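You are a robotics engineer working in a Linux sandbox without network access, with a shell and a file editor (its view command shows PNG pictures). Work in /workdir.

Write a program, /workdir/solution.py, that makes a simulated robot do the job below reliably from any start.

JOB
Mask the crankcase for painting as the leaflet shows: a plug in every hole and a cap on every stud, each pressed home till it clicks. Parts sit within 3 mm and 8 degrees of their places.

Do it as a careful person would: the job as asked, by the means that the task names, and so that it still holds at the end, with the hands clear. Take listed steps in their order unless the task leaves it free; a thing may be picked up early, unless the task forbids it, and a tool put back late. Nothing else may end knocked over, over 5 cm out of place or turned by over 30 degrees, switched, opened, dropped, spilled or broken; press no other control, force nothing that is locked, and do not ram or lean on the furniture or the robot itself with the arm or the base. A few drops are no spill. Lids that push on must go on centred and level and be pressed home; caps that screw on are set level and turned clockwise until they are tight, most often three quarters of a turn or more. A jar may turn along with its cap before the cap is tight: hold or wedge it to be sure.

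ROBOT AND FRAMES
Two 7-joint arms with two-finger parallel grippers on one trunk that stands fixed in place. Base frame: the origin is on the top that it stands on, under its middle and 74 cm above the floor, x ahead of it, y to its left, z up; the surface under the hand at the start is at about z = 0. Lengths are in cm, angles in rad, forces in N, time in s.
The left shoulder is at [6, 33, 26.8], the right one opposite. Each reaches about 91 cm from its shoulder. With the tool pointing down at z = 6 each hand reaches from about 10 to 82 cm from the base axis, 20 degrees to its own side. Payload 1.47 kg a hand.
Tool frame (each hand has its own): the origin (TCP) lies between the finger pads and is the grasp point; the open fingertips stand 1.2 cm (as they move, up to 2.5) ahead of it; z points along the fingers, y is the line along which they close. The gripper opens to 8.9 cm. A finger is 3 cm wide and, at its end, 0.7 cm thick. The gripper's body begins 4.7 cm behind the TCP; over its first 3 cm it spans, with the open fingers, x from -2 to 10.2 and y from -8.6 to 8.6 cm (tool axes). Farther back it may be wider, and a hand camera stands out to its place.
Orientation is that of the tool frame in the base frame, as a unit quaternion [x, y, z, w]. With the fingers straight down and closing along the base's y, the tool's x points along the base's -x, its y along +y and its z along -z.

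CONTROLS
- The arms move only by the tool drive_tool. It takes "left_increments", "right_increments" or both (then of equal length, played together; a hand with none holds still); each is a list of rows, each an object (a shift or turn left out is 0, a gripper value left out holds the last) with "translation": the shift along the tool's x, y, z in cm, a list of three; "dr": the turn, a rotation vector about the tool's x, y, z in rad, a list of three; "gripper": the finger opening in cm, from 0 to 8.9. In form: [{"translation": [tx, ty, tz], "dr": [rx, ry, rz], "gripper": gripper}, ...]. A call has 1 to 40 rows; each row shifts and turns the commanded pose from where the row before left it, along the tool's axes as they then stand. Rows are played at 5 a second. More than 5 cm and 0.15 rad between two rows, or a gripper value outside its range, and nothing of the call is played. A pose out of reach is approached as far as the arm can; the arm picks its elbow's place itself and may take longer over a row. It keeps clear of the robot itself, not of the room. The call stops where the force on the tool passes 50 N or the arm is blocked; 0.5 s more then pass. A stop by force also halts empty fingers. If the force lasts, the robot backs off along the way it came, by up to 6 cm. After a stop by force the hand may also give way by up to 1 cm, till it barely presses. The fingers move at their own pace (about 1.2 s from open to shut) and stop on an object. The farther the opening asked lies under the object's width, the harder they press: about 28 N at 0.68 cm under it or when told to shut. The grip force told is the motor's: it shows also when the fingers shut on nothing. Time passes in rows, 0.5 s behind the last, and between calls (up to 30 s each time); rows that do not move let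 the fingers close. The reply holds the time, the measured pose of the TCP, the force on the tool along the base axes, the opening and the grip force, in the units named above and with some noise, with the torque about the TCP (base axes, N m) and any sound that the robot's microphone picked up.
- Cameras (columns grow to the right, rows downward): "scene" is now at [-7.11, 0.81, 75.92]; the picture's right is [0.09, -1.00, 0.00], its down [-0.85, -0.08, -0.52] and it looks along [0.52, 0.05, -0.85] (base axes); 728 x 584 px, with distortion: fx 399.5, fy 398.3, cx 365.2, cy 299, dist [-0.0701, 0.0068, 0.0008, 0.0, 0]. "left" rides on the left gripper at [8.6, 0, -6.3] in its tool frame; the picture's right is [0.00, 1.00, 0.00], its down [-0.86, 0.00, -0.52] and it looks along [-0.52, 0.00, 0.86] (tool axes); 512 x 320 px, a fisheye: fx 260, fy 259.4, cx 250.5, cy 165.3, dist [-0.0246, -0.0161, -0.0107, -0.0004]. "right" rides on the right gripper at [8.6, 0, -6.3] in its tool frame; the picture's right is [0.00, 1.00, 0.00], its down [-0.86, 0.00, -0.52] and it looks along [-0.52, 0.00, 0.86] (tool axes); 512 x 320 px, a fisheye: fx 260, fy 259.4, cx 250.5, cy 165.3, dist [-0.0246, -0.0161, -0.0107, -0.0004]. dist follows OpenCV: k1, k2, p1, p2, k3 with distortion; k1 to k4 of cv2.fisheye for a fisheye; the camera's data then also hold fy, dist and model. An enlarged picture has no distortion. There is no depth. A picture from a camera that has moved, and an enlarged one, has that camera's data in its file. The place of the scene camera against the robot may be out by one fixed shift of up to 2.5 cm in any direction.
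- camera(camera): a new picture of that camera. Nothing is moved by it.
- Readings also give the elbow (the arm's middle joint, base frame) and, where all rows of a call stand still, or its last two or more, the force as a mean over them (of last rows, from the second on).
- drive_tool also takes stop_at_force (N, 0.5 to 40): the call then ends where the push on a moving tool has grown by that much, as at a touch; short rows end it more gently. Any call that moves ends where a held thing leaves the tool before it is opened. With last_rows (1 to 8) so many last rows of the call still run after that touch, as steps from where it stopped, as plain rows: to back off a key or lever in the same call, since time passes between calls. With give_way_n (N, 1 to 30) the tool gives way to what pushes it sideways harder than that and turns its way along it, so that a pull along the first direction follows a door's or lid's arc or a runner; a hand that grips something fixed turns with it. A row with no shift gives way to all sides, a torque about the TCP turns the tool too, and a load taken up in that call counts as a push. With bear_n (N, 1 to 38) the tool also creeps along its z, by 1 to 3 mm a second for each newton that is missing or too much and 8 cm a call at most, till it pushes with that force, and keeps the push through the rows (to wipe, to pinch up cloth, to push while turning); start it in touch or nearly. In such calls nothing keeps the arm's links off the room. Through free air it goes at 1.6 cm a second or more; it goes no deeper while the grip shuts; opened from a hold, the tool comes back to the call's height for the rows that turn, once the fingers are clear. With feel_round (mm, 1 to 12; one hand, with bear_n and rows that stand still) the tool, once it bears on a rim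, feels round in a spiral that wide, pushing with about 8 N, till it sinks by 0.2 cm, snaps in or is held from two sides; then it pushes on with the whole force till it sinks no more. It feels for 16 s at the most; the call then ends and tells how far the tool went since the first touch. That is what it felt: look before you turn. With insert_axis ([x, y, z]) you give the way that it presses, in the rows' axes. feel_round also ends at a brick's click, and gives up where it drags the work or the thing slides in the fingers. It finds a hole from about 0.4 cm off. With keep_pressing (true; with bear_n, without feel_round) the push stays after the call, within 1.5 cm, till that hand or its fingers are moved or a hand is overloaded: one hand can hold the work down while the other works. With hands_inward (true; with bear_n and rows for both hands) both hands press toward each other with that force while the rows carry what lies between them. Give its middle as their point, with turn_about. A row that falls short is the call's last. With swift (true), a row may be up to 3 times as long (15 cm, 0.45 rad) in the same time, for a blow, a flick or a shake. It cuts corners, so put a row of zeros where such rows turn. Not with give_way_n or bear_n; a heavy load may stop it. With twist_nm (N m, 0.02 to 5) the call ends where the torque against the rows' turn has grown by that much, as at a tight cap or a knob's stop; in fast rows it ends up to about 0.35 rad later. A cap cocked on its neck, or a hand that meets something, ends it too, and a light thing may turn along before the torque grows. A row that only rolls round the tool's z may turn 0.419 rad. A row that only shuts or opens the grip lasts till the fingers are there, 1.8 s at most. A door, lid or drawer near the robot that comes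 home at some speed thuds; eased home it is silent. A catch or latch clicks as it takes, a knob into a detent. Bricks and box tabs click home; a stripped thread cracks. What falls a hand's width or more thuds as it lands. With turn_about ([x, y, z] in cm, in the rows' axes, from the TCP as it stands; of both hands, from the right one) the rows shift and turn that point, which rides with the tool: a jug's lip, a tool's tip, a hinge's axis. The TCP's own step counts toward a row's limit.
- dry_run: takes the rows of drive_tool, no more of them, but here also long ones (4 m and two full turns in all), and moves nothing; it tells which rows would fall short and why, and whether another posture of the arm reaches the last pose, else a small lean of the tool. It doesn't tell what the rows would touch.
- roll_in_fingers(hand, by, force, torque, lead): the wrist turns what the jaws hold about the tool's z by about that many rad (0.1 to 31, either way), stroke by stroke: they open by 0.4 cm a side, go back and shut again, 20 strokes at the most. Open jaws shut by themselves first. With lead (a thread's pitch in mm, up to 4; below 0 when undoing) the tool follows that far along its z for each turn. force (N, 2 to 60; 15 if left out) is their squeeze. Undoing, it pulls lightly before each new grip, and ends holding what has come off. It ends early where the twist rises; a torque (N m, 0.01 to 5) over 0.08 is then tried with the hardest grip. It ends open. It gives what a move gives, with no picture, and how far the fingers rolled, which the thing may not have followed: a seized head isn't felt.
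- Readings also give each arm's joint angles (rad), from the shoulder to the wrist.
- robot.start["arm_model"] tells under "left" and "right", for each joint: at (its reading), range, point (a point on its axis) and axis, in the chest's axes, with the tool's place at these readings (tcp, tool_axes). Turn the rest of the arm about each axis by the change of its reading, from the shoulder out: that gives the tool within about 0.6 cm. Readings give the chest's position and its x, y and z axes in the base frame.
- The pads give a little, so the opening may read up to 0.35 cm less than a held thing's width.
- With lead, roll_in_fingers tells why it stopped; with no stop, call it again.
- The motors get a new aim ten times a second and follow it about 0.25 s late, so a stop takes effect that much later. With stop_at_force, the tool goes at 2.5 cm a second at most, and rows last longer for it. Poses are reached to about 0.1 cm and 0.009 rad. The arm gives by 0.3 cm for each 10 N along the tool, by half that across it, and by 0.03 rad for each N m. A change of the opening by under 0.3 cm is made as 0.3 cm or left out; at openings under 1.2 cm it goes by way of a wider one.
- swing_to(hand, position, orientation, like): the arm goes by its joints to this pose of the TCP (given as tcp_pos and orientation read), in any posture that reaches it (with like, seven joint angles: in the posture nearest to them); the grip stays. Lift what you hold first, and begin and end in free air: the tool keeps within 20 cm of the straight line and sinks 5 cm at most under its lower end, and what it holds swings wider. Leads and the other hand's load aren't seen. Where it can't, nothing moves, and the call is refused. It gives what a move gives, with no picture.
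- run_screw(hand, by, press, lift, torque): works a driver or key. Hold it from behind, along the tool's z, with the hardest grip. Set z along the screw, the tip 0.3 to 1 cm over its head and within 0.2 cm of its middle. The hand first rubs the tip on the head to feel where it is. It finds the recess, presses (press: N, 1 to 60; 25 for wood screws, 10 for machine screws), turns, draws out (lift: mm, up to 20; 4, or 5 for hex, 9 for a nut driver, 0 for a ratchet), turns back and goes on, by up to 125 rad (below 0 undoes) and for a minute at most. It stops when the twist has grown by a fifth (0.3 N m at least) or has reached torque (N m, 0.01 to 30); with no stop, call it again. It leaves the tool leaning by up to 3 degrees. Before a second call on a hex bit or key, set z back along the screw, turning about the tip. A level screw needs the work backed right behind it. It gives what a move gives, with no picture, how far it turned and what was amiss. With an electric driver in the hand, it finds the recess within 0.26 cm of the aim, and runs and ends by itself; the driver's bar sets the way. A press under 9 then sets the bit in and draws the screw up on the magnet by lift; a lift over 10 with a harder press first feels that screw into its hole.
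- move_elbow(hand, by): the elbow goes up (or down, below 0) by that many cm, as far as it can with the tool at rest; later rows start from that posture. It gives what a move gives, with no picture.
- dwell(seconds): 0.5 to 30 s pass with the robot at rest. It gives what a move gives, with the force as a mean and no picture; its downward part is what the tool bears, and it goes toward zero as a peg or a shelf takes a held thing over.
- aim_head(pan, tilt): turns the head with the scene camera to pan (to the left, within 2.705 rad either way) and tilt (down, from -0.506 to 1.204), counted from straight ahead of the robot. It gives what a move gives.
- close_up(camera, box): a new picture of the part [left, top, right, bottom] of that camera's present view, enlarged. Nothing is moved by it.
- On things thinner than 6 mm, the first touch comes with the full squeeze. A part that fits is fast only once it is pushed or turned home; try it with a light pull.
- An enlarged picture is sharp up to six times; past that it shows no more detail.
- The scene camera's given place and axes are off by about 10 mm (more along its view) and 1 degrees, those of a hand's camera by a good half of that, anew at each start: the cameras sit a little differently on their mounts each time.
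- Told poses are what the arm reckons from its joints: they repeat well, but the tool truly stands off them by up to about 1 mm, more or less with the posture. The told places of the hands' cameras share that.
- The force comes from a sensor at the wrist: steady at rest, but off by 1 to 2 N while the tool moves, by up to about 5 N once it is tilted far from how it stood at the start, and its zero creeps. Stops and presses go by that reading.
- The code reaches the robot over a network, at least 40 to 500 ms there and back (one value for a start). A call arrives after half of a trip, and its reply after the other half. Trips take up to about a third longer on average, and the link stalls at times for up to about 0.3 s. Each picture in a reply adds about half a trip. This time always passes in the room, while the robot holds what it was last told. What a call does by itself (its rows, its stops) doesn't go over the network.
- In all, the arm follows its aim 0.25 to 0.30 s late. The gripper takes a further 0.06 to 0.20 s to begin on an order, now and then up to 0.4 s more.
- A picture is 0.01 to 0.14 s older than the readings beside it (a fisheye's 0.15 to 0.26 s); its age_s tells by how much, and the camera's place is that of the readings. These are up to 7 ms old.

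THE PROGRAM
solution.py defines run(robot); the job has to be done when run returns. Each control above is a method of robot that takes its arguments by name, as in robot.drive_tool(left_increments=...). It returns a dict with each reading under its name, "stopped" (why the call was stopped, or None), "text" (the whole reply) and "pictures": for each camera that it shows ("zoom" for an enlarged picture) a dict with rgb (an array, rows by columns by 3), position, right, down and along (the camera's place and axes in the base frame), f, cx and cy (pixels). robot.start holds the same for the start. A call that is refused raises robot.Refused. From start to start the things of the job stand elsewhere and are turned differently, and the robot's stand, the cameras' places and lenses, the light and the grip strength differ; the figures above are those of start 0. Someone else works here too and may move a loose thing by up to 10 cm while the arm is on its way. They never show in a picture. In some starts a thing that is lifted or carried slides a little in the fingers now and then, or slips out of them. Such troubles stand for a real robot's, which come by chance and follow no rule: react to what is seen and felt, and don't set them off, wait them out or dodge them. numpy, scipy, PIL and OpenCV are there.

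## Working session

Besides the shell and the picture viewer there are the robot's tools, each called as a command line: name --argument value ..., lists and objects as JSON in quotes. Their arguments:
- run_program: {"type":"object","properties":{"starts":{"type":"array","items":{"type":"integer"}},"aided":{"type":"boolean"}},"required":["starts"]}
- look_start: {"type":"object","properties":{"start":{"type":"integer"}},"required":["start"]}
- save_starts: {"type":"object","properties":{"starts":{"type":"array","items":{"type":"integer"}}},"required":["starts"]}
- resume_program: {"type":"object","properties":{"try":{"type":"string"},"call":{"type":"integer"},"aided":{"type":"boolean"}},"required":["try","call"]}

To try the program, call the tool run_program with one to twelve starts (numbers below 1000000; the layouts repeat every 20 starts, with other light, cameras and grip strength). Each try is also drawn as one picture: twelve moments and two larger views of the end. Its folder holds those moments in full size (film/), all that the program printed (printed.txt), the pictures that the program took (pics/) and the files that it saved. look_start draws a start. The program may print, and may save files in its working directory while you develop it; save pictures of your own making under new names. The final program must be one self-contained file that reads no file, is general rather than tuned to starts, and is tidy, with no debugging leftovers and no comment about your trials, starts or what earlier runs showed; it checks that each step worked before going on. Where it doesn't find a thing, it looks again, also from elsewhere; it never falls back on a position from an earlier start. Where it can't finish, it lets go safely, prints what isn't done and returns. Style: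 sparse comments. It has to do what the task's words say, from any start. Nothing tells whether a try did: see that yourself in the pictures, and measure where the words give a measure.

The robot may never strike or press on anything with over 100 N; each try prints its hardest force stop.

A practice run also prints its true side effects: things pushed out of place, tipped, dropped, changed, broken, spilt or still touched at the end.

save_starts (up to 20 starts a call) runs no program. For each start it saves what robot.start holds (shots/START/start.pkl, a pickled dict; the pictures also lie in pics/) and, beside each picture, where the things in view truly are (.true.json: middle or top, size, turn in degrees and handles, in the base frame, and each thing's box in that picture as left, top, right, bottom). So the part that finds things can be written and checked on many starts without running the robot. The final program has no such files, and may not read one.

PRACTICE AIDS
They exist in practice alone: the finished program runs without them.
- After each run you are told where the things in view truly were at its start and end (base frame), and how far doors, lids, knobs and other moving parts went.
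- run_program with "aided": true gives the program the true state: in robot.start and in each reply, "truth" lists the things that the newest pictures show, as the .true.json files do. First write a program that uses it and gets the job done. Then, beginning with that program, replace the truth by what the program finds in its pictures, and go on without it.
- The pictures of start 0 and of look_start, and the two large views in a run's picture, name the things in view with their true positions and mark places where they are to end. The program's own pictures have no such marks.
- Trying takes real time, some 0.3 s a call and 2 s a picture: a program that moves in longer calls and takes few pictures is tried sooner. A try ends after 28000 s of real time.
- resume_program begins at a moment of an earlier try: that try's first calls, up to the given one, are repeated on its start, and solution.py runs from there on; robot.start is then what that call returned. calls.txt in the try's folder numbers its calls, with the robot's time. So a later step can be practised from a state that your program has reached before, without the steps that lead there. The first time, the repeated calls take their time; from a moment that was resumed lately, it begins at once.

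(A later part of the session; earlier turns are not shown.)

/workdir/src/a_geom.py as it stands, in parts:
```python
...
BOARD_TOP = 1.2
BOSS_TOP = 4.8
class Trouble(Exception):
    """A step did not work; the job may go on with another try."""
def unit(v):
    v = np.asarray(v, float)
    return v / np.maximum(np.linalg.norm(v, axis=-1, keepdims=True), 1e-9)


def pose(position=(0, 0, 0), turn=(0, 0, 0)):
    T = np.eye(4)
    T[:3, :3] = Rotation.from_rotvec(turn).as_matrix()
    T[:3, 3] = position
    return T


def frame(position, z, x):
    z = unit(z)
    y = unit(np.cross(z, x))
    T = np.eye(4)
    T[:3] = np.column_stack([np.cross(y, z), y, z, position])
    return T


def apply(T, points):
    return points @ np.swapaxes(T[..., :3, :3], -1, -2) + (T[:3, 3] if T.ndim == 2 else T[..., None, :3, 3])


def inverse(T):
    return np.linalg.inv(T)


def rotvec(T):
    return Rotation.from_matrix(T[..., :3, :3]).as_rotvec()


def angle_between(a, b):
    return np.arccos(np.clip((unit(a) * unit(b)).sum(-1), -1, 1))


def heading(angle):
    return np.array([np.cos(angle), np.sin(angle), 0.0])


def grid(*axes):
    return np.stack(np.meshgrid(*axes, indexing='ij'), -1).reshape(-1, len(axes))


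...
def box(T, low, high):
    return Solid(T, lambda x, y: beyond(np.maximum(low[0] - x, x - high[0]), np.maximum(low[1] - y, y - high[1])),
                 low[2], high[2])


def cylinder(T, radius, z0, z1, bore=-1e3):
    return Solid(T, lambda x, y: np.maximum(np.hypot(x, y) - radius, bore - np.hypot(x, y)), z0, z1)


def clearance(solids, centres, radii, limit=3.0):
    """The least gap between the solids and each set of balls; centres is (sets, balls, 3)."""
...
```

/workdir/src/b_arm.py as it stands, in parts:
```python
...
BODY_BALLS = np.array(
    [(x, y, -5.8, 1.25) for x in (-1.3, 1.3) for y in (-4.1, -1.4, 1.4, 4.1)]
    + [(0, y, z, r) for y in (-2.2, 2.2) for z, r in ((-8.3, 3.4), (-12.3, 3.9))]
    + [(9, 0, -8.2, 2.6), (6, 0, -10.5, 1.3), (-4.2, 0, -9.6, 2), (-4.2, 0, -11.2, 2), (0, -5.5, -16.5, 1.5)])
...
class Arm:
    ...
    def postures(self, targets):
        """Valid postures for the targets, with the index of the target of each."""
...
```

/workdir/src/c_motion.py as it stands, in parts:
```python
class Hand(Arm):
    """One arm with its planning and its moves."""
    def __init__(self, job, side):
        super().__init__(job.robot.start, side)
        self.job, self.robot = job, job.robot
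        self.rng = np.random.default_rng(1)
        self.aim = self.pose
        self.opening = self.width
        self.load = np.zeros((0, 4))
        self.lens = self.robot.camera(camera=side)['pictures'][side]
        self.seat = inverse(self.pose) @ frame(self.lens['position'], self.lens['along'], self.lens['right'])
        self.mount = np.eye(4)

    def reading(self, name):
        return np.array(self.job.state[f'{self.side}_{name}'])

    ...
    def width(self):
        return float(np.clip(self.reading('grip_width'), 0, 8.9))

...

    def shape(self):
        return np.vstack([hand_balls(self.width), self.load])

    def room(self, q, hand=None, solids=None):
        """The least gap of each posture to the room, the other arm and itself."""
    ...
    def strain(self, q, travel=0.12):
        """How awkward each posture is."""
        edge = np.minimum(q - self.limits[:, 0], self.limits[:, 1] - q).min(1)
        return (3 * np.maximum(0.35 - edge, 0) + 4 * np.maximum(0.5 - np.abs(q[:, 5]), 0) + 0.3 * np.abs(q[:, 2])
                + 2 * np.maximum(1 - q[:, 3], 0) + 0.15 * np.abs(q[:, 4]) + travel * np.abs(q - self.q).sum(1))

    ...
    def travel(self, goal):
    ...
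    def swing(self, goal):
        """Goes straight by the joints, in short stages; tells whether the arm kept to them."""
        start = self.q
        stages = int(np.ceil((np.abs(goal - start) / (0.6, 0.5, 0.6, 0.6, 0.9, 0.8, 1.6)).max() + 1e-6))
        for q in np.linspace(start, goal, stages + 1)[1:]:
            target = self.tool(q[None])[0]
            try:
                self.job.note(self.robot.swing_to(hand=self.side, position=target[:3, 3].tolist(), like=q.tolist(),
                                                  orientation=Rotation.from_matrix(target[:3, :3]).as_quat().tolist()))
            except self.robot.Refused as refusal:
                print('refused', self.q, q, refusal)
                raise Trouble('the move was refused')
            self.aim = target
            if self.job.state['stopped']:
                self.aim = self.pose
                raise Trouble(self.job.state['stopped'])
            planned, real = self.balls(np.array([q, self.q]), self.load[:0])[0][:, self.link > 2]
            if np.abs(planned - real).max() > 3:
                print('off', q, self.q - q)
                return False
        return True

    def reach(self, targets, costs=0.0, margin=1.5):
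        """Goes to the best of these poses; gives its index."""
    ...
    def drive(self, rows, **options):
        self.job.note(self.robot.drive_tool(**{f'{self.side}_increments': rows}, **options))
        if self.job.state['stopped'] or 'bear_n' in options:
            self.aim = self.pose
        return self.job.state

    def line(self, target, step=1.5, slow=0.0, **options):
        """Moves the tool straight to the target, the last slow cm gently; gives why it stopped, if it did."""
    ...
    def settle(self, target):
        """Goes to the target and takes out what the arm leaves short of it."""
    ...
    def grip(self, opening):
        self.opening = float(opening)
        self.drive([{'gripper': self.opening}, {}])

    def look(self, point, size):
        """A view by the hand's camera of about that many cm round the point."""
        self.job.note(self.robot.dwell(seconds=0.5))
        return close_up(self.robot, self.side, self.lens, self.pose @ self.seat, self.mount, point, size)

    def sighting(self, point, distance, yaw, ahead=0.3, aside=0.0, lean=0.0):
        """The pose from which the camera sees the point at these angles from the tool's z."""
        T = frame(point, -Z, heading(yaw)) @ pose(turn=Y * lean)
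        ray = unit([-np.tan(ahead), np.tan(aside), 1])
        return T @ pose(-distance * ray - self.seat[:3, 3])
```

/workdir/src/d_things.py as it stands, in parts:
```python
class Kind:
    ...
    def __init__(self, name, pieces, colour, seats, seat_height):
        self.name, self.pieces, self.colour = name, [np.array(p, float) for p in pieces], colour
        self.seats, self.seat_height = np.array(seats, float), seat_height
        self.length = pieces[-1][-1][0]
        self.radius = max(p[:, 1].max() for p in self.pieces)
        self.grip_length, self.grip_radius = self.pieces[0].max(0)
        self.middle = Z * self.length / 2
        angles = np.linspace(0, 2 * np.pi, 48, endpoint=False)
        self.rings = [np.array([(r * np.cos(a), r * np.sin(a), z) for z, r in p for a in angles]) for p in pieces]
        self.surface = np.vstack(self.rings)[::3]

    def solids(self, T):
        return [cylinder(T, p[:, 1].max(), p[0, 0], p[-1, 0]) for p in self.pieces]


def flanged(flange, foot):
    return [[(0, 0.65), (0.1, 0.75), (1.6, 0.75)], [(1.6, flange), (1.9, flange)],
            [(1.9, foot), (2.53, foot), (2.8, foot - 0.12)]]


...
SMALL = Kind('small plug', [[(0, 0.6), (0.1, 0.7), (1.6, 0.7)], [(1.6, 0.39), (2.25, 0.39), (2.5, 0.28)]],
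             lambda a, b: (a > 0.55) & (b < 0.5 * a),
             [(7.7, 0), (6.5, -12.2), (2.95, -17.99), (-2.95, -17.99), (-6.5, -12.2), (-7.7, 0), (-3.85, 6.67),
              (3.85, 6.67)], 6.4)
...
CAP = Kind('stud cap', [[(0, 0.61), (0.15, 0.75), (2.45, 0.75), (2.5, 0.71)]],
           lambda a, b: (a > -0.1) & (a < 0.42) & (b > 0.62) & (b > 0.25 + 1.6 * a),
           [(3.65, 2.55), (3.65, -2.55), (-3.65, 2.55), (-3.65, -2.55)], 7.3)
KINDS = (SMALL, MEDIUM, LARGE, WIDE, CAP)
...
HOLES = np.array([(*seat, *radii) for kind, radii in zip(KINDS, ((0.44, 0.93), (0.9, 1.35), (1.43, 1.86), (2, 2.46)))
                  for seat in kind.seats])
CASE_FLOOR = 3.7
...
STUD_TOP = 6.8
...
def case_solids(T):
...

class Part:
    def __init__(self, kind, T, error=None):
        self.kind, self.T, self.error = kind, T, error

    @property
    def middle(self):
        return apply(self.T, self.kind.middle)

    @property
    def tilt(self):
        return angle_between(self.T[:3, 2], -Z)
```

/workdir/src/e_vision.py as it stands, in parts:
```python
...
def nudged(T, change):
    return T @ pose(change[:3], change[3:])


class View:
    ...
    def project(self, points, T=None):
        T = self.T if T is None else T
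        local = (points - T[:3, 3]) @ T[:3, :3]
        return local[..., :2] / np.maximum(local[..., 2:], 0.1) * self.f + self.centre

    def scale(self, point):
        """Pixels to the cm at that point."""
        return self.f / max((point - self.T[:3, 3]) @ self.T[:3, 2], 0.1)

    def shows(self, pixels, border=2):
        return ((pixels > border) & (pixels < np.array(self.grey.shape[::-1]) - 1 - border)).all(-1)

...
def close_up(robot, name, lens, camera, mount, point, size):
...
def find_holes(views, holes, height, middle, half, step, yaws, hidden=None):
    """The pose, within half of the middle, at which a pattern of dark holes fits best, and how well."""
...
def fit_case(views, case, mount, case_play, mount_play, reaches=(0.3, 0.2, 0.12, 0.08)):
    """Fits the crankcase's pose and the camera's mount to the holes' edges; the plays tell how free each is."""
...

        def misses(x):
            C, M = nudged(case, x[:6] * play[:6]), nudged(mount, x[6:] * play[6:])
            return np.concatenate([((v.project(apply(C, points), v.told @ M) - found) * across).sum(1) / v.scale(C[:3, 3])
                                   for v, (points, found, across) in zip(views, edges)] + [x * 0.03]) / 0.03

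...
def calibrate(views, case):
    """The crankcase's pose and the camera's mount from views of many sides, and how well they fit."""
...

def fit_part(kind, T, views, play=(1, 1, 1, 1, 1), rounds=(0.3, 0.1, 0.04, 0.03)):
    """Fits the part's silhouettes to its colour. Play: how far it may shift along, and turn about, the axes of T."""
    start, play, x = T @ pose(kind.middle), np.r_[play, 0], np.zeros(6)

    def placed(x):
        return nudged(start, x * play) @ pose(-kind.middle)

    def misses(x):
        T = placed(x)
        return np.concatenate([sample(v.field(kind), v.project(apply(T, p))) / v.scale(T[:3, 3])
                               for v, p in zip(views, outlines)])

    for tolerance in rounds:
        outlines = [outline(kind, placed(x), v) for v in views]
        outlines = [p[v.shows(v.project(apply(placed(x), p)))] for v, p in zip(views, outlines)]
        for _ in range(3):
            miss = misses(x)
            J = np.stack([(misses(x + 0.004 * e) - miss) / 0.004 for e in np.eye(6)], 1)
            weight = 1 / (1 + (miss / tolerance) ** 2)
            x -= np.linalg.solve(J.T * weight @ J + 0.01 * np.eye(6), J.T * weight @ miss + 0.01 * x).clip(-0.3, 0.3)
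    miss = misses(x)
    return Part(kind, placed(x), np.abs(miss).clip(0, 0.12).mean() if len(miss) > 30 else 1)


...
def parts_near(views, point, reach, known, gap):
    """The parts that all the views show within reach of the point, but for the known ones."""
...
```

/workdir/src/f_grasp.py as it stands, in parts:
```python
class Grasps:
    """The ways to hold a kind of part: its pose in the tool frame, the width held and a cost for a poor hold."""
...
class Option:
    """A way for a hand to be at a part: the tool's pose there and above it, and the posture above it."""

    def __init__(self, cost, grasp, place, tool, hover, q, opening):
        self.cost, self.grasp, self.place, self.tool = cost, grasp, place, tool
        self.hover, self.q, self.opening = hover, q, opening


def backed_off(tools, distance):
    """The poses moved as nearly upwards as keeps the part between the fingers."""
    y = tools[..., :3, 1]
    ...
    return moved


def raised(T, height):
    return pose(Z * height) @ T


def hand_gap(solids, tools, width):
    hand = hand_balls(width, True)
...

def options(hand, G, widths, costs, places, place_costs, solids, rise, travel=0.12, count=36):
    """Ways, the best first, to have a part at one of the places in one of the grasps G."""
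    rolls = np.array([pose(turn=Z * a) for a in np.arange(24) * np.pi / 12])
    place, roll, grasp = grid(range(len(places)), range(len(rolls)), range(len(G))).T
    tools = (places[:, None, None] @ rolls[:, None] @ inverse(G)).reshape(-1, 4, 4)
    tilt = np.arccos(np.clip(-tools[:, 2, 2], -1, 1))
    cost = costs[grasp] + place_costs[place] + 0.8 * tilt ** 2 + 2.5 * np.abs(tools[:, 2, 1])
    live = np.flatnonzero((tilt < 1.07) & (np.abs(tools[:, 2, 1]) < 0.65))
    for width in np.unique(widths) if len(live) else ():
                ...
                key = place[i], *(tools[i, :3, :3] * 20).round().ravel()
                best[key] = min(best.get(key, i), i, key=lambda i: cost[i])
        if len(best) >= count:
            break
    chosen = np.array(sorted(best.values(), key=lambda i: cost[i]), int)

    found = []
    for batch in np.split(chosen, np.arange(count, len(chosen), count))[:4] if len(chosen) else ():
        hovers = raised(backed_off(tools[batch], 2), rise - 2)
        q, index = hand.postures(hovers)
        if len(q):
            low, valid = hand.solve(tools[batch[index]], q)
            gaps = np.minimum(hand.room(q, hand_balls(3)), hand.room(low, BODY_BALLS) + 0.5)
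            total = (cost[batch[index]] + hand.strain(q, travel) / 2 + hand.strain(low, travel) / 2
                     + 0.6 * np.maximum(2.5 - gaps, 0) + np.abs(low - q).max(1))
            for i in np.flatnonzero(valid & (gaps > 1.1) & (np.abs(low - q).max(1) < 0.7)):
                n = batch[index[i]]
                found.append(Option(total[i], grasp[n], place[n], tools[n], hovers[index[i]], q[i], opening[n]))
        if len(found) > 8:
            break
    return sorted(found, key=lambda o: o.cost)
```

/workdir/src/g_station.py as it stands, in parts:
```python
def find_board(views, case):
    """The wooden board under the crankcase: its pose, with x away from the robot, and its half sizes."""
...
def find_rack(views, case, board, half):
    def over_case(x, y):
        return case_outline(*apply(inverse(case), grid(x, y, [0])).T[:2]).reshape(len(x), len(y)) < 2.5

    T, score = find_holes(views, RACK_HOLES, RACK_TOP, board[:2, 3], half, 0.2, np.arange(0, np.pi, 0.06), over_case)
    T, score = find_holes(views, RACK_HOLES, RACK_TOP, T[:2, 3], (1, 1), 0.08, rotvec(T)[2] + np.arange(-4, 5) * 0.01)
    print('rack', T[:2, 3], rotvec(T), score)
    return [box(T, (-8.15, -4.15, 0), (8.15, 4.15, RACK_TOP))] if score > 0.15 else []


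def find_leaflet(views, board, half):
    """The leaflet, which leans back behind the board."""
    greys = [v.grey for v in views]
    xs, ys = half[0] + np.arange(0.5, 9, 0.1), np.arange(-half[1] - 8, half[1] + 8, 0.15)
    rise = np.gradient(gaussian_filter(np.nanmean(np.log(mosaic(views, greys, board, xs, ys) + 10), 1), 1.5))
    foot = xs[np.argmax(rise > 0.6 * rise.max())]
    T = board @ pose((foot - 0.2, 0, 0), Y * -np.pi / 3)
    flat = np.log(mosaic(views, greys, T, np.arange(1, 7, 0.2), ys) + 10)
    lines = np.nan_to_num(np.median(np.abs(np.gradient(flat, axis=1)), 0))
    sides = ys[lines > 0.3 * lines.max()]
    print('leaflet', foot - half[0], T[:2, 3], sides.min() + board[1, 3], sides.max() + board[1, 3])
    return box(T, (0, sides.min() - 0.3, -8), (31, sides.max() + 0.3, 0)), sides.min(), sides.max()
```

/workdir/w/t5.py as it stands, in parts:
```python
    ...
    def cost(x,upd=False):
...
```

View /workdir/start0/pics/000_scene.png

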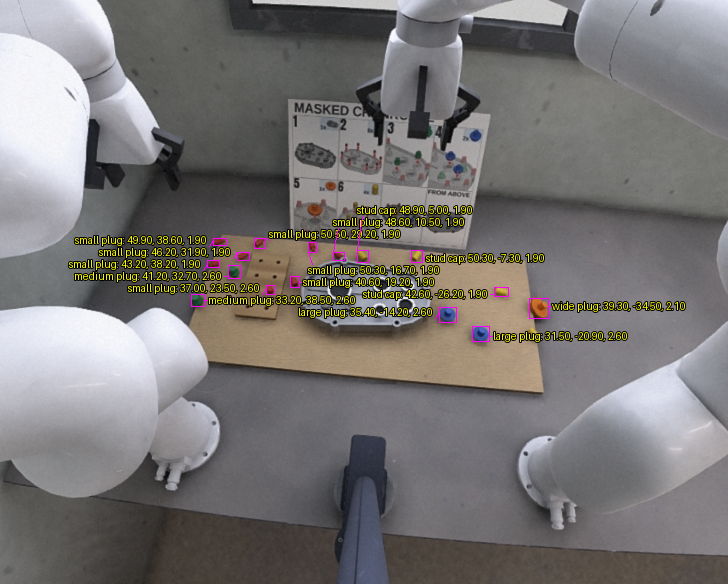

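```bash
cd /workdir/src; python3 - <<'E'
import re
s=open('e_vision.py').read()
old=s[s.index("def fit_part("):s.index("    def misses(x):\n        T = placed(x)")]
new='''def fit_part(kind, T, views, play=np.ones(6), axes=np.eye(4), rounds=(0.3, 0.1, 0.04, 0.03)):
    """Fits the part's silhouettes to its colour. Play: how far it may shift along, and turn about, the axes."""
    pivot, x = frame(apply(T, kind.middle), axes[:3, 2], axes[:3, 0]), np.zeros(6)
    local = inverse(pivot) @ T

    def placed(x):
        return nudged(pivot, x * play) @ local

'''
s=s.replace(old,new)
open('e_vision.py','w').write(s)

s=open('d_things.py').read()
s=s.replace("""        self.middle = Z * self.length / 2
""","""        self.middle = Z * self.length / 2
        self.lying = np.pi / 2 + np.arctan((self.radius - self.grip_radius) / 1.5)
""")
s=s.replace("""        return [cylinder(T, p[:, 1].max(), p[0, 0], p[-1, 0]) for p in self.pieces]
""","""        return [cylinder(T, p[:, 1].max(), p[0, 0], p[-1, 0]) for p in self.pieces]

    def resting(self, point, tilt, towards):
        \"\"\"The pose with the middle over the point and the lowest edge at its height.\"\"\"
        T = frame(point, -Z, towards) @ pose(turn=Y * tilt) @ pose(-self.middle)
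        return raised(T, point[2] - apply(T, self.surface)[:, 2].min())
""")
s=s.replace('''class Part:
    def __init__''','''class Part:
    """A part as it was seen; error tells how well it fitted, and is None for a mere patch of its colour."""

    def __init__''')
s=s.rstrip('\n')+'''

    def solids(self):
        if self.error is None:
            return [cylinder(pose(self.middle), self.kind.radius + 0.8, -5, 1.8)]
        return self.kind.solids(self.T)


'''
open('d_things.py','w').write(s)

s=open('f_grasp.py').read()
r='''def raised(T, height):
    return pose(Z * height) @ T


'''
s=s.replace(r,'')
open('f_grasp.py','w').write(s)
s=open('a_geom.py').read()
s=s.replace("def rotvec(T):",r+"def rotvec(T):")
open('a_geom.py','w').write(s)

s=open('g_station.py').read()
s=s.replace("    print('rack', T[:2, 3], rotvec(T), score)\n","")
s=re.sub(r"    print\('leaflet'.*\n","",s)
s=s.replace("""    return box(T, (0, sides.min() - 0.3, -8), (31, sides.max() + 0.3, 0)), sides.min(), sides.max()
""","""    face = np.array([(1.5, sides.min(), 0), (31, sides.min(), 0), (31, sides.max(), 0), (1.5, sides.max(), 0)])
    return box(T, (0, sides.min() - 0.3, -8), (31, sides.max() + 0.3, 0)), apply(T, face)
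""")
open('g_station.py','w').write(s)
E
cat > h_cell.py <<'E'
TABLE = box(np.eye(4), (-50, -200, -20), (200, 200, 0))
COLUMN = [box(np.eye(4), (-12, -5, 0), (9, 5, 30)), box(np.eye(4), (-14, -6, 0), (4, 6, 85))]
PARKED = (-0.15, -1, 0, 2, 0, 2)


def walls(far, right=-47, left=47):
    """The bounds that the arms keep within."""
    return [box(np.eye(4), low, high) for low, high in (((far, -200, 0), (300, 200, 200)),
            ((-100, -300, 0), (200, min(right, -47), 200)), ((-100, max(left, 47), 0), (200, 300, 200)))]


class Cell:
    """The robot with what it knows of its surroundings."""

    def __init__(self, robot):
        self.robot, self.state = robot, robot.start
        self.snaps = 0
        self.rng = np.random.default_rng(2)
        self.floors, self.bounds = [TABLE], walls(62) + [box(np.eye(4), (10, -200, 0), (200, 200, 22))]
        self.loose, self.seated = [], []
        self.lens, self.mount = robot.start['pictures']['scene'], np.eye(4)
        self.right, self.left = self.hands = Hand(self, 'right'), Hand(self, 'left')
        self.case = self.board = self.half = self.leaflet = None

    def note(self, reply):
        self.state = reply
        self.snaps += any('heard' in line and ('snap' in line or 'click' in line) for line in reply['text'].split('\n'))

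    def other(self, hand):
        return self.left if hand is self.right else self.right

    def solids(self):
        return self.floors + self.bounds + COLUMN + [s for part in self.loose + self.seated for s in part.solids()]

    def park(self, hand):
        if np.abs(hand.q[:6] - PARKED).max() > 0.3:
            hand.travel(np.r_[PARKED, np.clip(hand.q[6], -2.6, 2.6)])

    def overview(self, point, size):
        camera = frame(self.lens['position'], self.lens['along'], self.lens['right'])
        return close_up(self.robot, 'scene', self.lens, camera, self.mount, point, size)

    def overviews(self):
        for hand in self.hands:
            self.park(hand)
        return [self.overview(self.case[:3, 3] + (3, y, 0), 50) for y in (-38, -5, 28)]

    def set_up(self):
        for hand in self.hands:
            hand.grip(5)
            self.park(hand)
        self.case = self.find_case()
        x, y = self.case[:2, 3]
        self.bounds = walls(x + 31, y - 60, y + 50) + [box(np.eye(4), (x + 17, -200, 0), (200, 200, 32)),
                                                       box(np.eye(4), (x - 22, -200, 0), (200, 200, 8))]
        self.calibrate_hand(self.right)
        self.case = self.right.case
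        self.calibrate_scene()
        views = self.overviews()
        self.board, self.half = find_board(views, self.case)
        self.floors = [TABLE, box(self.board, (*-self.half, 0), (*self.half, BOARD_TOP)), *case_solids(self.case),
                       *find_rack(views, self.case, self.board, self.half)]
        stand, self.leaflet = find_leaflet(views, self.board, self.half)
        x, y = self.board[:2, 3]
        self.bounds = walls(x + self.half[0] + 18, y - self.half[1] - 22, y + self.half[1] + 22) + [stand]
        self.loose = self.patches(views)
        self.calibrate_hand(self.left)

    def find_case(self):
        for pan, tilt in ((None, None), (0, 1), (0.4, 0.9), (-0.4, 0.9), (0, 0.7)):
            if pan is not None:
                self.note(self.robot.aim_head(pan=pan, tilt=tilt))
                self.lens = self.robot.camera(camera='scene')['pictures']['scene']
            middle = np.array([36, 40 * (pan or 0), 0])
            T, score = find_holes([self.overview(middle, 100)], HOLES, BOSS_TOP, middle[:2], (25, 45), 0.2,
                                  np.arange(-45, 45) * 0.07)
            if score > 0.22:
                return T
        raise Trouble('the crankcase is not to be seen')

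    def calibrate_hand(self, hand):
        """Looks at the crankcase from all sides, to learn its place and how the hand's camera sits."""
        self.park(self.other(hand))
        sides = (3.1, 0), (3.1, 0.4), (1.6, 0), (0, -0.3), (-1.6, 0), (-1.6, 0.4), (-2.4, -0.4)
        for turn in (0, 0.5, -0.5):
            views = []
            for n, (yaw, lean) in enumerate(sides):
                point = apply(self.case, np.array([0, -12 * (n % 2), BOSS_TOP]))
                try:
                    hand.reach([hand.sighting(point, distance, yaw + turn + extra, lean=lean)
                                for distance in (17, 21) for extra in (0, 0.4, -0.4)], [0, 0.3, 0.3, 0.5, 0.8, 0.8])
                except Trouble:
                    continue
                views.append(hand.look(point, 20))
            if len(views) >= 5:
                hand.case, hand.mount, error = calibrate(views, self.case)
                if error < 0.05:
                    return self.park(hand)
        raise Trouble('the crankcase could not be measured')

    def calibrate_scene(self):
        view = self.overview(apply(self.case, np.array([0, -6, 4])), 26)
        T, _, height = max(((*find_holes([view], HOLES, z, self.case[:2, 3], (6, 6), 0.15, [rotvec(self.case)[2]]), z)
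                            for z in BOSS_TOP + np.arange(-5, 5.1, 0.5)), key=lambda hit: hit[1])
        mount = inverse(view.told) @ pose(self.case[:3, 3] - T[:3, 3] - Z * (height - BOSS_TOP)) @ view.told
        self.mount = fit_case([view], self.case, mount, np.zeros(6), [1] * 3 + [0.017] * 3)[1]

    def patches(self, views):
        """The loose parts, roughly, from the patches of their colours."""
        found = []
        for view in views:
            free = np.ones(view.grey.shape, np.uint8)
            for points in [self.leaflet] + [apply(p.T, p.kind.surface) for p in self.seated]:
                if (apply(inverse(view.T), points)[:, 2] > 1).all():
                    hull = cv2.convexHull(view.project(points).round().astype(np.int32))
                    cv2.fillConvexPoly(free, hull, 0)
                    cv2.polylines(free, [hull], True, 0, int(0.7 * view.scale(points[0])) + 1)
            for kind in KINDS:
                mask = cv2.morphologyEx(kind.colour(*view.ratios) * free, cv2.MORPH_OPEN, np.ones((3, 3)))
                _, _, stats, middles = cv2.connectedComponentsWithStats(mask)
                for area, middle in zip(stats[1:, 4], middles[1:]):
                    point = self.ground(view, middle)
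                    share = area / view.scale(point) ** 2 / (kind.radius * kind.length)
                    if 0.3 < share < 7 and view.shows(middle) and -5 < point[0] < 80 and abs(point[1]) < 75:
                        found.append((share, Part(kind, pose(point - kind.middle))))
        parts = []
        for _, part in sorted(found, key=lambda item: -item[0]):
            if all(p.kind is not part.kind or np.linalg.norm(p.middle - part.middle) > 1.5 for p in parts):
                parts.append(part)
        return parts

    def ground(self, view, pixel):
        """Where the ray through the pixel comes as near to a floor as a part's middle is."""
        ray = view.T[:3, :3] @ np.r_[(pixel - view.centre) / view.f, 1]
        points = view.T[:3, 3] + ray * ((np.arange(7, 0.5, -0.1) - view.T[2, 3]) / min(ray[2], -0.01))[:, None]
        return points[np.argmax(clearance(self.floors, points[:, None] - 0.9 * Z, np.zeros(1)) < 0.05)]

    def survey(self, kind):
        """Looks for the loose parts; where none of this kind shows, also farther off and with the hands."""
        self.loose = self.patches(self.overviews())
        if any(p.kind is kind for p in self.loose):
            return
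        self.search(kind)

    def search(self, kind):
        def adopt(views):
            new = [p for p in self.patches(views) if p.kind is kind
                   and all(np.linalg.norm(p.middle - q.middle) > 2 for q in self.loose if q.kind is kind)]
            self.loose += new
            return new

        if adopt([self.overview(np.array([x, y, 0]), 55) for x in (10, 55) for y in (-55, -18, 18, 55)]):
            return
        for y, x in grid((-1, 0.35, -0.35, 1), (0.9, 0, -0.9)) * self.half[::-1]:
            point = apply(self.board, np.array([x, y, 2]))
            hand = self.left if point[1] > 8 else self.right
            self.park(self.other(hand))
            try:
                hand.reach([hand.sighting(point, 27, yaw, ahead) for yaw in np.arange(8) * np.pi / 4 for ahead in (0.3, 0.5)],
                           self.rng.uniform(0, 1, 16))
            except Trouble:
                continue
            if adopt([hand.look(point, 34)]):
                return
        raise Trouble(f'no {kind.name} is to be seen')

    def gap(self, part):
        """How far the part's lowest edge is above the nearest floor that it could rest on."""
        x, y, _ = part.middle
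        levels = np.array([s.z1 for s in self.floors if s.distance(np.array([x, y, s.z1])) < part.kind.radius + 1])
        gaps = apply(part.T, part.kind.surface)[:, 2].min() - levels
        return gaps[np.abs(gaps).argmin()]

    def rested(self, part, views):
        """The part fitted again as standing or lying on a floor, or None if it doesn't."""
        kind = part.kind
        tilt = min((0, kind.lying, np.pi), key=lambda t: abs(t - part.tilt))
        towards = unit(part.T[:3, 2] * (1, 1, 0) + 1e-6 * X)
        T = kind.resting(part.middle, tilt, towards)
        T[:3, 3] += part.middle - apply(T, kind.middle)
        gap = self.gap(Part(kind, T))
        if abs(tilt - part.tilt) > 0.25 or abs(gap) > 0.35:
            return None
        rested = fit_part(kind, raised(T, -gap), views, (1, 1, 0, 0, 0, 1))
        return rested if rested.error < part.error + 0.015 else None

    def inspect(self, hand, point):
        """Looks at the point from two sides; gives the parts that are there, and the views."""
        self.park(self.other(hand))
        rays = (0.3, -0.42), (0.3, 0), (0.3, 0.42), (0.05, 0.2), (0.05, -0.2), (0.6, 0)
        poses = np.array([hand.sighting(point, 17, yaw, *ray) for yaw in np.arange(8) * np.pi / 4 for ray in rays])
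        eyes = (poses @ hand.seat)[:, :3, 3]
        sights = point + unit(eyes - point)[:, None] * np.arange(1.5, 9, 0.5)[:, None]
        hidden = 3 * np.maximum(1 - clearance(self.floors + self.bounds, sights, np.zeros(15)), 0)
        views = []
        for _ in range(2):
            alike = sum(5 * np.maximum(0.7 - angle_between(eyes - point, v.T[:3, 3] - point), 0) for v in views)
            hand.reach(poses, hidden + alike + self.rng.uniform(0, 0.3, len(poses)))
            views.append(hand.look(point, 13))
        parts = [self.rested(p, views) or p for p in parts_near(views, point, 5, self.seated, self.gap) if p.error < 0.07]
        self.loose = parts + [p for p in self.loose if np.linalg.norm((p.middle - point)[:2]) > 2
                              and all(q.kind is not p.kind or np.linalg.norm(q.middle - p.middle) > 2 for q in parts)]
        return parts, views


E
cat > i_job.py <<'E'
class Job(Cell):
    def __init__(self, robot):
        super().__init__(robot)
        self.grasps = {kind: Grasps(kind) for kind in KINDS}
        self.open_seats = {kind: list(kind.seats) for kind in KINDS}
        self.setbacks = []
        self.stages = None

    def mask(self):
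        for kind in KINDS:
            failures = 0
            while self.open_seats[kind]:
                try:
                    self.fill_one(kind)
                    failures = 0
                except Trouble as trouble:
                    print(f'{kind.name}: {trouble}')
                    failures += 1
                    self.let_go()
                    if failures >= 12:
                        raise

    def fill_one(self, kind):
        """Brings one part of this kind to a seat, by way of a free place on the board if need be."""
        self.survey(kind)

        def setbacks(part):
            return sum(np.linalg.norm(part.middle - point) < 2.5 for point in self.setbacks)

        spot = min((p for p in self.loose if p.kind is kind), key=lambda p: setbacks(p) + p.middle[1] / 200)
        point, tries = spot.middle, setbacks(spot)
        hand = self.left if point[1] > (14, 0, 25)[tries % 3] else self.right
        for _ in range(4):
            self.setbacks.append(point)
            parts, views = self.inspect(hand, point)
            parts = [p for p in parts if p.kind is kind and p.error < 0.045]
            if not parts:
                raise Trouble('it is not where it was')
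            part = min(parts, key=lambda p: np.linalg.norm(p.middle - point))
            seats = np.array([self.seat_pose(hand, kind, seat) for seat in self.open_seats[kind]])
            plan = self.plan(hand, part, self.grasps[kind].seats, seats, np.zeros(len(seats)))
            if plan:
                self.pick(hand, part, views, plan[0])
                self.setbacks.pop()
                return self.insert(hand, plan[1])
            plan = self.plan(hand, part, self.grasps[kind].cost < np.inf, *self.resting_places(hand, part))
            if not plan:
                raise Trouble('there is no way to take it')
            self.pick(hand, part, views, plan[0])
            self.setbacks.pop()
            point, hand = self.lay_down(hand, plan[1]), self.right
        raise Trouble('it does not lie as it should')

    @staticmethod
    def seat_pose(hand, kind, seat):
        return hand.case @ frame((*seat, kind.seat_height), -Z, X)

    def plan(self, hand, part, allowed, places, place_costs):
        """The best way to take the part and, in the same grasp, to have it at one of the places; or None."""
        grasps, ids = self.grasps[part.kind], np.flatnonzero(allowed)
        self.loose.remove(part)
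        solids = self.solids()
        T = frame(part.T[:3, 3], part.T[:3, 2], Z + 0.01 * X)
        picks = options(hand, grasps.G[ids], grasps.width[ids], grasps.cost[ids], T[None], np.zeros(1), solids)
        puts, plans = {}, []
        for pick in picks:
            n = ids[[pick.grasp]]
            if pick.grasp not in puts and len(puts) < (3 if plans else 8):
                puts[pick.grasp] = options(hand, grasps.G[n], grasps.width[n], np.zeros(1), places, place_costs, solids, 0)
            plans += [(pick, put) for put in puts.get(pick.grasp, [])]
        self.loose.append(part)
        return min(plans, key=lambda p: p[0].cost + p[1].cost + 0.15 * np.abs(p[0].q - p[1].q).sum(), default=None)

    def resting_places(self, hand, part):
        """Poses on the free board from which the right hand can take the part well, and their costs."""
        if self.stages is None:
            spots = apply(self.board, grid(*(np.arange(5 - h, h - 4, 4.5) for h in self.half), [BOARD_TOP]))
            spots = spots[(clearance(self.floors[2:], spots[:, None], np.zeros(1), 6) > 4) & (spots[:, 1] < 12)]
            rows = grid(range(len(spots)), np.arange(12) * np.pi / 6)
            tools = np.array([frame(spots[int(n)] + 1.7 * Z, -Z, heading(a)) @ pose(turn=Y * 0.92) for n, a in rows])
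            q, index = self.right.postures(tools)
            gaps = self.right.room(q, BODY_BALLS, self.floors + self.bounds + COLUMN)
            costs = np.full(len(rows), np.inf)
            np.minimum.at(costs, index[gaps > 1.2], self.right.strain(q, 0)[gaps > 1.2])
            self.stages = spots[rows[:, 0].astype(int)], rows[:, 1], tools, costs
        spots, angles, tools, costs = self.stages
        kind = part.kind
        things = [s for p in self.loose + self.seated if p is not part for s in p.solids()]
        gaps = np.minimum(clearance(things + self.floors[2:], spots[:, None] + Z, np.zeros(1), 6) - kind.radius - 1.5,
                          clearance(things, apply(tools, BODY_BALLS[:, :3]), BODY_BALLS[:, 3]))
        costs = (costs + 0.5 * np.maximum(3 - gaps, 0) + 0.015 * np.linalg.norm(spots - part.middle, axis=1)
                 + 0.2 * np.maximum(np.linalg.norm((spots - hand.points[0])[:, :2], axis=1) - 55, 0)
                 + sum(np.linalg.norm(spots - point, axis=1) < 3 for point in self.setbacks))
        best = [i for i in np.argsort(costs) if gaps[i] > 1.2 and np.isfinite(costs[i])][:24]
        tilts = [(kind.lying, 0)] if kind in (SMALL, CAP) else [(0, 0), (0.3, 1.5), (kind.lying, 4)]
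        places = [kind.resting(spots[i], tilt, heading(angles[i])) for i in best for tilt, _ in tilts]
        if not places:
            raise Trouble('the board has no free place')
        return np.array(places), np.array([costs[i] + extra for i in best for _, extra in tilts])

    def pick(self, hand, part, views, way):
        kind = part.kind
        hand.grip(way.opening)
        hand.travel(way.q)
        view = hand.look(part.middle, 4 + kind.radius)
        level = fit_part(kind, part.T, [view], (1, 1, 0, 0, 0, 1))
        if level.error > 0.05 or np.linalg.norm(level.middle - part.middle) > 0.6:
            raise Trouble('it has been moved')
        change = level.T @ inverse(part.T) if 0.3 < part.tilt < np.pi - 0.3 else pose(level.middle - part.middle)
        tool = change @ way.tool
        hand.settle(backed_off(tool, 2))
        if hand.line(tool, slow=0.6, stop_at_force=5) and np.linalg.norm(hand.pose[:3, 3] - tool[:3, 3]) > 0.25:
            raise Trouble('the fingers met something')
        hand.grip(max(way.width - 0.9, 0))
        if not -0.4 < hand.width - way.width < 0.2:
            raise Trouble('the fingers did not get it')
        G = inverse(hand.pose) @ tool @ way.G
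        G[1, 3] = way.G[1, 3]
        hand.hold(Part(kind, G))
        self.loose.remove(part)
        self.carry(hand, hand.line, raised(backed_off(tool, 2), 2))

    def carry(self, hand, move, goal):
        try:
            stopped = move(goal)
        finally:
            if hand.width < 0.6:
                hand.hold(None)
        if stopped or hand.held is None:
            raise Trouble(stopped or 'it slipped out of the fingers')

    def in_hand(self, hand):
        """The held part as the hand's camera shows it."""
        kind, T = hand.held.kind, hand.pose @ hand.held.T
        view = hand.look(apply(T, kind.middle), 4 + kind.radius)
        return fit_part(kind, T, [view], (1, 0, 1, 0, 1, 0), hand.pose)

    def lay_down(self, hand, way):
        """Sets the held part on the board; gives where it is."""
        self.carry(hand, hand.travel, way.q)
        hand.line(raised(way.tool, 1), stop_at_force=5)
        if not self.state['stopped']:
            hand.line(raised(way.tool, -0.15), slow=1.2, stop_at_force=3)
        part = Part(hand.held.kind, hand.pose @ hand.held.T)
        self.release(hand, way.opening)
        self.loose.append(part)
        return part.middle

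    @staticmethod
    def release(hand, opening):
        hand.hold(None)
        hand.grip(opening)
        hand.line(backed_off(hand.aim, 2))
        hand.line(raised(hand.aim, 2.5))

    def insert(self, hand, way):
        kind = hand.held.kind
        self.carry(hand, hand.travel, way.q)
        self.in_hand(hand)
        home = way.tool @ way.G
        tool = home @ inverse(hand.held.T)
        entry = (STUD_TOP if kind is CAP else BOSS_TOP) - kind.seat_height + kind.length
        snaps = self.snaps
        hand.settle(raised(tool, entry + 0.4))
        hand.line(raised(hand.aim, -entry - 0.6), slow=entry + 0.6, stop_at_force=6)
        if hand.pose[2, 3] - tool[2, 3] > entry - 0.35:
            hand.drive([{}] * 4, bear_n=10, feel_round=4, insert_axis=(-hand.pose[2, :3]).tolist())
        if hand.pose[2, 3] - tool[2, 3] > entry - 0.35:
            raise Trouble('it does not find its seat')
        for _ in range(8):
            if self.snaps > snaps or hand.reading('ft_force')[2] > 26:
                break
            hand.line(raised(hand.aim, -0.2))
        self.release(hand, way.opening)
        self.seated.append(Part(kind, home, 0))
        self.open_seats[kind].pop(way.place)
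        print('seated', kind.name, self.snaps - snaps)

    def let_go(self):
        for hand in self.hands:
            if hand.pose[2, 3] < 12 or hand.held:
                self.release(hand, hand.width + 0.6)


def run(robot):
    job = Job(robot)
    try:
        job.set_up()
        job.mask()
    except Trouble as trouble:
        print(f'Stopped: {trouble}')
    job.let_go()
    for hand in job.hands:
        job.park(hand)
E
python3 - <<'E'
s=open('/workdir/src/f_grasp.py').read()
s=s.replace('''    def __init__(self, cost, grasp, place, tool, hover, q, opening):
        self.cost, self.grasp, self.place, self.tool = cost, grasp, place, tool
        self.hover, self.q, self.opening = hover, q, opening
''','''    def __init__(self, cost, grasp, G, width, opening, place, tool, q):
        self.cost, self.grasp, self.G, self.width, self.opening = cost, grasp, G, width, opening
        self.place, self.tool, self.q = place, tool, q
''').replace("the tool's pose there and above it, and the posture above it","the grasp, the tool's pose there and the posture above it")
s=s.replace("solids, rise, travel=0.12, count=36","solids, travel=0.12, count=36").replace("raised(backed_off(tools[batch], 2), rise - 2)","raised(backed_off(tools[batch], 2), 2.5)")
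s=s.replace("Option(total[i], grasp[n], place[n], tools[n], hovers[index[i]], q[i], opening[n])","Option(total[i], grasp[n], G[grasp[n]], widths[grasp[n]], opening[n], place[n], tools[n], q[i])")
open('/workdir/src/f_grasp.py','w').write(s)
s=open('/workdir/src/c_motion.py').read()
s=s.replace("""        self.load = np.zeros((0, 4))
""","""        self.held, self.load = None, np.zeros((0, 4))
""").replace("""        self.mount = np.eye(4)
""","""        self.mount, self.case = np.eye(4), None
""").replace("""    def shape(self):
""","""    def hold(self, part):
        \"\"\"Notes the part in the fingers, with its pose in the tool frame, or None.\"\"\"
        self.held = part
        self.load = np.array([(*part.middle, np.hypot(part.kind.radius, 1))] if part else np.zeros((0, 4)))

    def shape(self):
""")
open('/workdir/src/c_motion.py','w').write(s)
E
python3 - <<'E'
import pickle
d=pickle.load(open('/workdir/shots/6/start.pkl','rb')); print(d.keys()); print(open('/workdir/shots/6/pics/000_scene.true.json').read()[:900])
E
```

```text
dict_keys(['stopped', 'text', 'clock', 'left_tcp_pos', 'left_orientation', 'left_ft_force', 'left_ft_torque', 'left_grip_width', 'left_grasp_force', 'left_joint angles', 'left_elbow', 'right_tcp_pos', 'right_orientation', 'right_ft_force', 'right_ft_torque', 'right_grip_width', 'right_grasp_force', 'right_joint angles', 'right_elbow', 'chest position', 'chest axes', 'head pan, tilt', 'pictures', 'arm_model'])
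{"time_s": 0.0, "things": [{"name": "small plug", "centre": [53.2, 31.5, 1.2], "size": [1.4, 1.4, 2.5], "yaw": 0.0, "tilt": 119, "foot_top_z": [-0.2, 2.6], "box": [228, 258, 237, 264]}, {"name": "small plug", "centre": [43.8, 14.7, 1.9], "size": [1.4, 1.4, 2.5], "yaw": 68.0, "tilt": 90, "foot_top_z": [1.2, 2.6], "box": [289, 284, 295, 293]}, {"name": "small plug", "centre": [37.8, 33.1, 1.9], "size": [1.4, 1.4, 2.5], "yaw": -130.0, "tilt": 90, "foot_top_z": [1.2, 2.6], "box": [207, 307, 218, 313]}, {"name": "small plug", "centre": [49.1, 18.7, 1.9], "size": [1.4, 1.4, 2.5], "yaw": -160.0, "tilt": 90, "foot_top_z": [1.2, 2.6], "box": [274, 267, 283, 276]}, {"name": "small plug", "centre": [41.8, 26.3, 1.9], "size": [1.4, 1.4, 2.5], "yaw": -10.0, "tilt": 90, "foot_top_z": [1.2, 2.6], "box": [240, 292, 249, 301]}, {"name": "small plug", "centre": [49.9, 9.6, 1.9], "size": [1.4, 1.4, 2.5], "
```

```bash
cd /workdir/src; head -12 ../runs/012_start6/calls.txt | cut -c1-200; ls ../runs/012_start6/pics | head; cat > x_debug.py <<'E'


# ---- development only
import time, pickle, os, traceback
np.set_printoptions(precision=2, suppress=True, linewidth=250)
LOG = open('log.txt', 'w', buffering=1); T0 = time.time(); CALLS = [0]; TRUTH = [[]]; VIEWS = []
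def log(*a): print(f'[{CALLS[0]} {time.time()-T0:.0f}]', *a, file=LOG)
def pdesc(p):
    if p is None: return 'None'
    a = p.T[:3, 2]
    s = f'{p.kind.name} {p.middle} tilt {np.degrees(p.tilt):.0f} az {np.degrees(np.arctan2(a[1], a[0])):.0f} e {p.error if p.error is None else round(p.error,3)}'
    ts = [t for t in TRUTH[0] if t['name'] == p.kind.name]
    if ts:
        t = min(ts, key=lambda t: np.linalg.norm(t['centre'] - p.middle))
        s += f' | dtrue {p.middle - t["centre"]} tilt {t.get("tilt")}'
    return s
def odesc(o):
    a = o.G[:3, 2]
    return f'cost {o.cost:.2f} ang {np.degrees(np.arctan2(a[0], a[2])):.0f} G {o.G[:3,3]} w {o.width:.1f}/{o.opening:.1f} tool {o.tool[:3,3]} z {o.tool[:3,2]} q {o.q}'
class Proxy:
    def __init__(s, r): s.r = r; s.start = r.start; s.Refused = r.Refused
    def __getattr__(s, n):
        f = getattr(s.r, n)
        def g(**k):
            CALLS[0] += 1
            try: r = f(**k)
            except s.Refused as e: log('REFUSED', n, e); raise
            t = r.get('truth')
            if t and n == 'close_up': TRUTH[0] = t if isinstance(t, list) else t['things']
            heard = [l for l in r['text'].split('\n') if l and not l.startswith(('left_', 'right_', 'chest', 'head', 'clock', 'truth', 'zoom', 'picture'))] if n in ('drive_tool', 'swing_to', 'dwell') else []
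            if n == 'drive_tool':
                h = 'left' if 'left_increments' in k else 'right'
                log('  drive', h[0], len(k[h + '_increments']), {a: b for a, b in k.items() if 'incr' not in a and a != 'insert_axis'}, np.array(r[h + '_tcp_pos']), 'F', np.array(r[h + '_ft_force']), 'w', r[h + '_grip_width'], r[h + '_grasp_force'], r['stopped'] or '', heard or '')
            elif r.get('stopped') or heard: log('  ', n, r['stopped'], heard)
            return r
        return g
def wrap(cls, name, pre=None, post=None):
    f = getattr(cls, name)
    def g(s, *a, **k):
        t = time.process_time()
        if pre: pre(s, *a)
        try: r = f(s, *a, **k)
        except Trouble as e: log(name, 'TROUBLE', e); raise
        if post: post(s, r, time.process_time() - t, *a)
        return r
    setattr(cls, name, g)
def save(job, *a):
    d = {k: v for k, v in job.__dict__.items() if k in ('case', 'board', 'half', 'leaflet', 'mount', 'lens', 'stages', 'setbacks', 'station')}
    d['hands'] = [(h.mount, h.case) for h in job.hands]
    d['parts'] = [[(KINDS.index(p.kind), p.T, p.error) for p in ps] for ps in (job.loose, job.seated)]
    d['open'] = [job.open_seats[k] for k in KINDS]
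    d['solids'] = [[(s.T, s.z0, s.z1, [c.cell_contents for c in s.plan.__closure__ or ()], s.plan.__qualname__) for s in ss] for ss in (job.floors, job.bounds)]
    pickle.dump(d, open(f'state_{CALLS[0]}.pkl', 'wb')); log('==== fill', a[0].name, 'clock', job.state['clock'])
def load(job, f):
    d = pickle.load(open(f, 'rb'))
    for h, (m, c) in zip(job.hands, d.pop('hands')): h.mount, h.case = m, c
    job.loose, job.seated = [[Part(KINDS[k], T, e) for k, T, e in ps] for ps in d.pop('parts')]
    job.open_seats = dict(zip(KINDS, d.pop('open')))
    fl, bo = [[box(T, c[1], c[0]) for T, z0, z1, c, n in ss if n.startswith('box') and not (z1 == CASE_FLOOR + 0.35)] for ss in d.pop('solids')]
    job.__dict__.update(d); job.floors = fl[:2] + case_solids(job.case) + fl[2:]; job.bounds = bo
wrap(Job, 'fill_one', save)
wrap(Cell, 'calibrate_hand', None, lambda s, r, t, h: log('calibrated', h.side, h.case[:3, 3], rotvec(h.case) * 100, h.mount[:3, 3], f'{t:.1f}s'))
wrap(Cell, 'set_up', None, lambda s, r, t: log('set up', s.board[:2, 3], s.half, s.mount[:3, 3], s.floors[-1].T[:3, 3], f'{t:.1f}s'))
wrap(Cell, 'survey', None, lambda s, r, t, k: log('survey', f'{t:.1f}s', ' '.join(f'{p.kind.name[:2]}({p.middle[0]:.1f},{p.middle[1]:.1f})' for p in s.loose)))
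wrap(Cell, 'inspect', None, lambda s, r, t, h, p: log('inspect', h.side, p, f'{t:.1f}s', *['\n      ' + pdesc(x) for x in r[0]]))
wrap(Job, 'plan', None, lambda s, r, t, *a: log('plan', f'{t:.1f}s', *(['\n      ' + odesc(o) for o in r] if r else ['none'])))
wrap(Job, 'in_hand', None, lambda s, r, t, h: log('in hand', pdesc(r), '\n       expected', pdesc(Part(r.kind, h.pose @ h.held.T)), 'change', (inverse(h.pose) @ r.T @ pose(r.kind.middle))[:3, 3] - h.held.middle))
wrap(Hand, 'travel', None, lambda s, r, t, q: log('  travel', s.side[0], s.pose[:3, 3], f'{t:.1f}s'))
_fit = fit_part
def fit_part(kind, T, views, *a, **k):
    r = _fit(kind, T, views, *a, **k)
    if len(views) == 1: log('  single fit', pdesc(r), 'moved', r.middle - apply(T, kind.middle))
    return r
_run = run
def run(robot):
    try:
        if os.path.exists('/workdir/resume.txt'):
            f = open('/workdir/resume.txt').read().strip()
            CALLS[0] = int(f.split('_')[-1][:-4]) - 2
            Job.set_up = lambda s: load(s, f)
        if os.path.exists('/workdir/hook.py'): exec(open('/workdir/hook.py').read(), globals())
        _run(Proxy(robot))
    except Exception: log(traceback.format_exc()); raise
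    log('END')
E
cat > dev.sh <<'E'
#!/bin/bash
cd /workdir/src; cat a_geom.py b_arm.py c_motion.py d_things.py e_vision.py f_grasp.py g_station.py h_cell.py i_job.py > ../w/final.py
cat ../w/final.py x_debug.py > ../solution.py; python3 -m py_compile ../solution.py
E
chmod +x dev.sh; ./dev.sh
cat > ../hook.py <<'E'
_f1=Job.fill_one; N=[0]
def _f(s,k):
    N[0]+=1
    if N[0]>3: raise SystemExit
    _f1(s,k)
Job.fill_one=_f
E
```

```text
1 0.2 s close_up
2 1.8 s camera
3 2.2 s camera
4 4.2 s drive_tool
5 6.0 s drive_tool
6 7.6 s swing_to
7 9.2 s swing_to
8 10.6 s swing_to
9 12.4 s swing_to
10 13.9 s swing_to
11 15.4 s swing_to
12 15.8 s close_up
000_left.json
000_left.png
000_right.json
000_right.png
000_scene.json
000_scene.png
001_zoom.json
001_zoom.png
002_left.json
002_left.png
```

run_program --starts '[0]' --aided true

```text
start 0: the program crashed; ended at 4 s after 3 calls; force stops 0; side effects: none; picture: runs/013_start0/film.png
truly, at the start (base frame, cm): small plug middle [50.5, 29.2, 1.9], turned -125.0 degrees; small plug middle [40.6, 19.2, 1.9], turned 118.0 degrees; small plug middle [43.2, 38.2, 1.9], turned -157.0 degrees; small plug middle [37.0, 23.5, 2.6], turned -90.0 degrees; small plug middle [46.2, 31.9, 1.9], turned -145.0 degrees; small plug middle [50.3, 16.7, 1.9], turned -66.0 degrees; small plug middle [49.9, 38.6, 1.9], turned -172.0 degrees; small plug middle [48.6, 10.5, 1.9], turned 145.0 degrees; medium plug middle [41.2, 32.7, 2.6], turned 59.0 degrees; medium plug middle [33.2, 38.5, 2.6], turned 61.0 degrees; large plug middle [35.4, -14.2, 2.6], turned -80.0 degrees; large plug middle [31.5, -20.9, 2.6], turned -46.0 degrees; wide plug middle [39.3, -34.5, 2.1], turned 37.0 degrees; stud cap middle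 [50.3, -7.3, 1.9], turned -113.0 degrees; stud cap middle [42.6, -26.2, 1.9], turned 166.0 degrees; stud cap middle [48.9, 5.0, 1.9], turned 128.0 degrees
truly, at the end (base frame, cm): small plug middle [50.5, 29.2, 1.9], turned -125.0 degrees; small plug middle [40.6, 19.2, 1.9], turned 118.0 degrees; small plug middle [43.2, 38.2, 1.9], turned -157.0 degrees; small plug middle [37.0, 23.5, 2.6], turned -90.0 degrees; small plug middle [46.2, 31.9, 1.9], turned -145.0 degrees; small plug middle [50.3, 16.7, 1.9], turned -66.0 degrees; small plug middle [49.9, 38.6, 1.9], turned -172.0 degrees; small plug middle [48.6, 10.5, 1.9], turned 145.0 degrees; medium plug middle [41.2, 32.7, 2.6], turned 59.0 degrees; medium plug middle [33.2, 38.5, 2.6], turned 61.0 degrees; large plug middle [35.4, -14.2, 2.6], turned -80.0 degrees; large plug middle [31.5, -20.9, 2.6], turned -46.0 degrees; wide plug middle [39.3, -34.5, 2.1], turned 37.0 degrees; stud cap middle [50.3, -7.3, 1.9], turned -113.0 degrees; stud cap middle [42.6, -26.2, 1.9], turned 166.0 degrees; stud cap middle [48.9, 5.0, 1.9], turned 128.0 degrees
Stopped: no free way
Traceback (most recent call last):
  File "solution.py", line 1339, in run
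    _run(Proxy(robot))
    ~~~~^^^^^^^^^^^^^^
  File "solution.py", line 1257, in run
    job.park(hand)
    ~~~~~~~~^^^^^^
  File "solution.py", line 895, in park
    hand.travel(np.r_[PARKED, np.clip(hand.q[6], -2.6, 2.6)])
    ~~~~~~~~~~~^^^^^^^^^^^^^^^^^^^^^^^^^^^^^^^^^^^^^^^^^^^^^^
  File "solution.py", line 1299, in g
    try: r = f(s, *a, **k)
             ~^^^^^^^^^^^^
  File "solution.py", line 297, in travel
    raise Trouble('no free way')
<run_path>.Trouble: no free way
```

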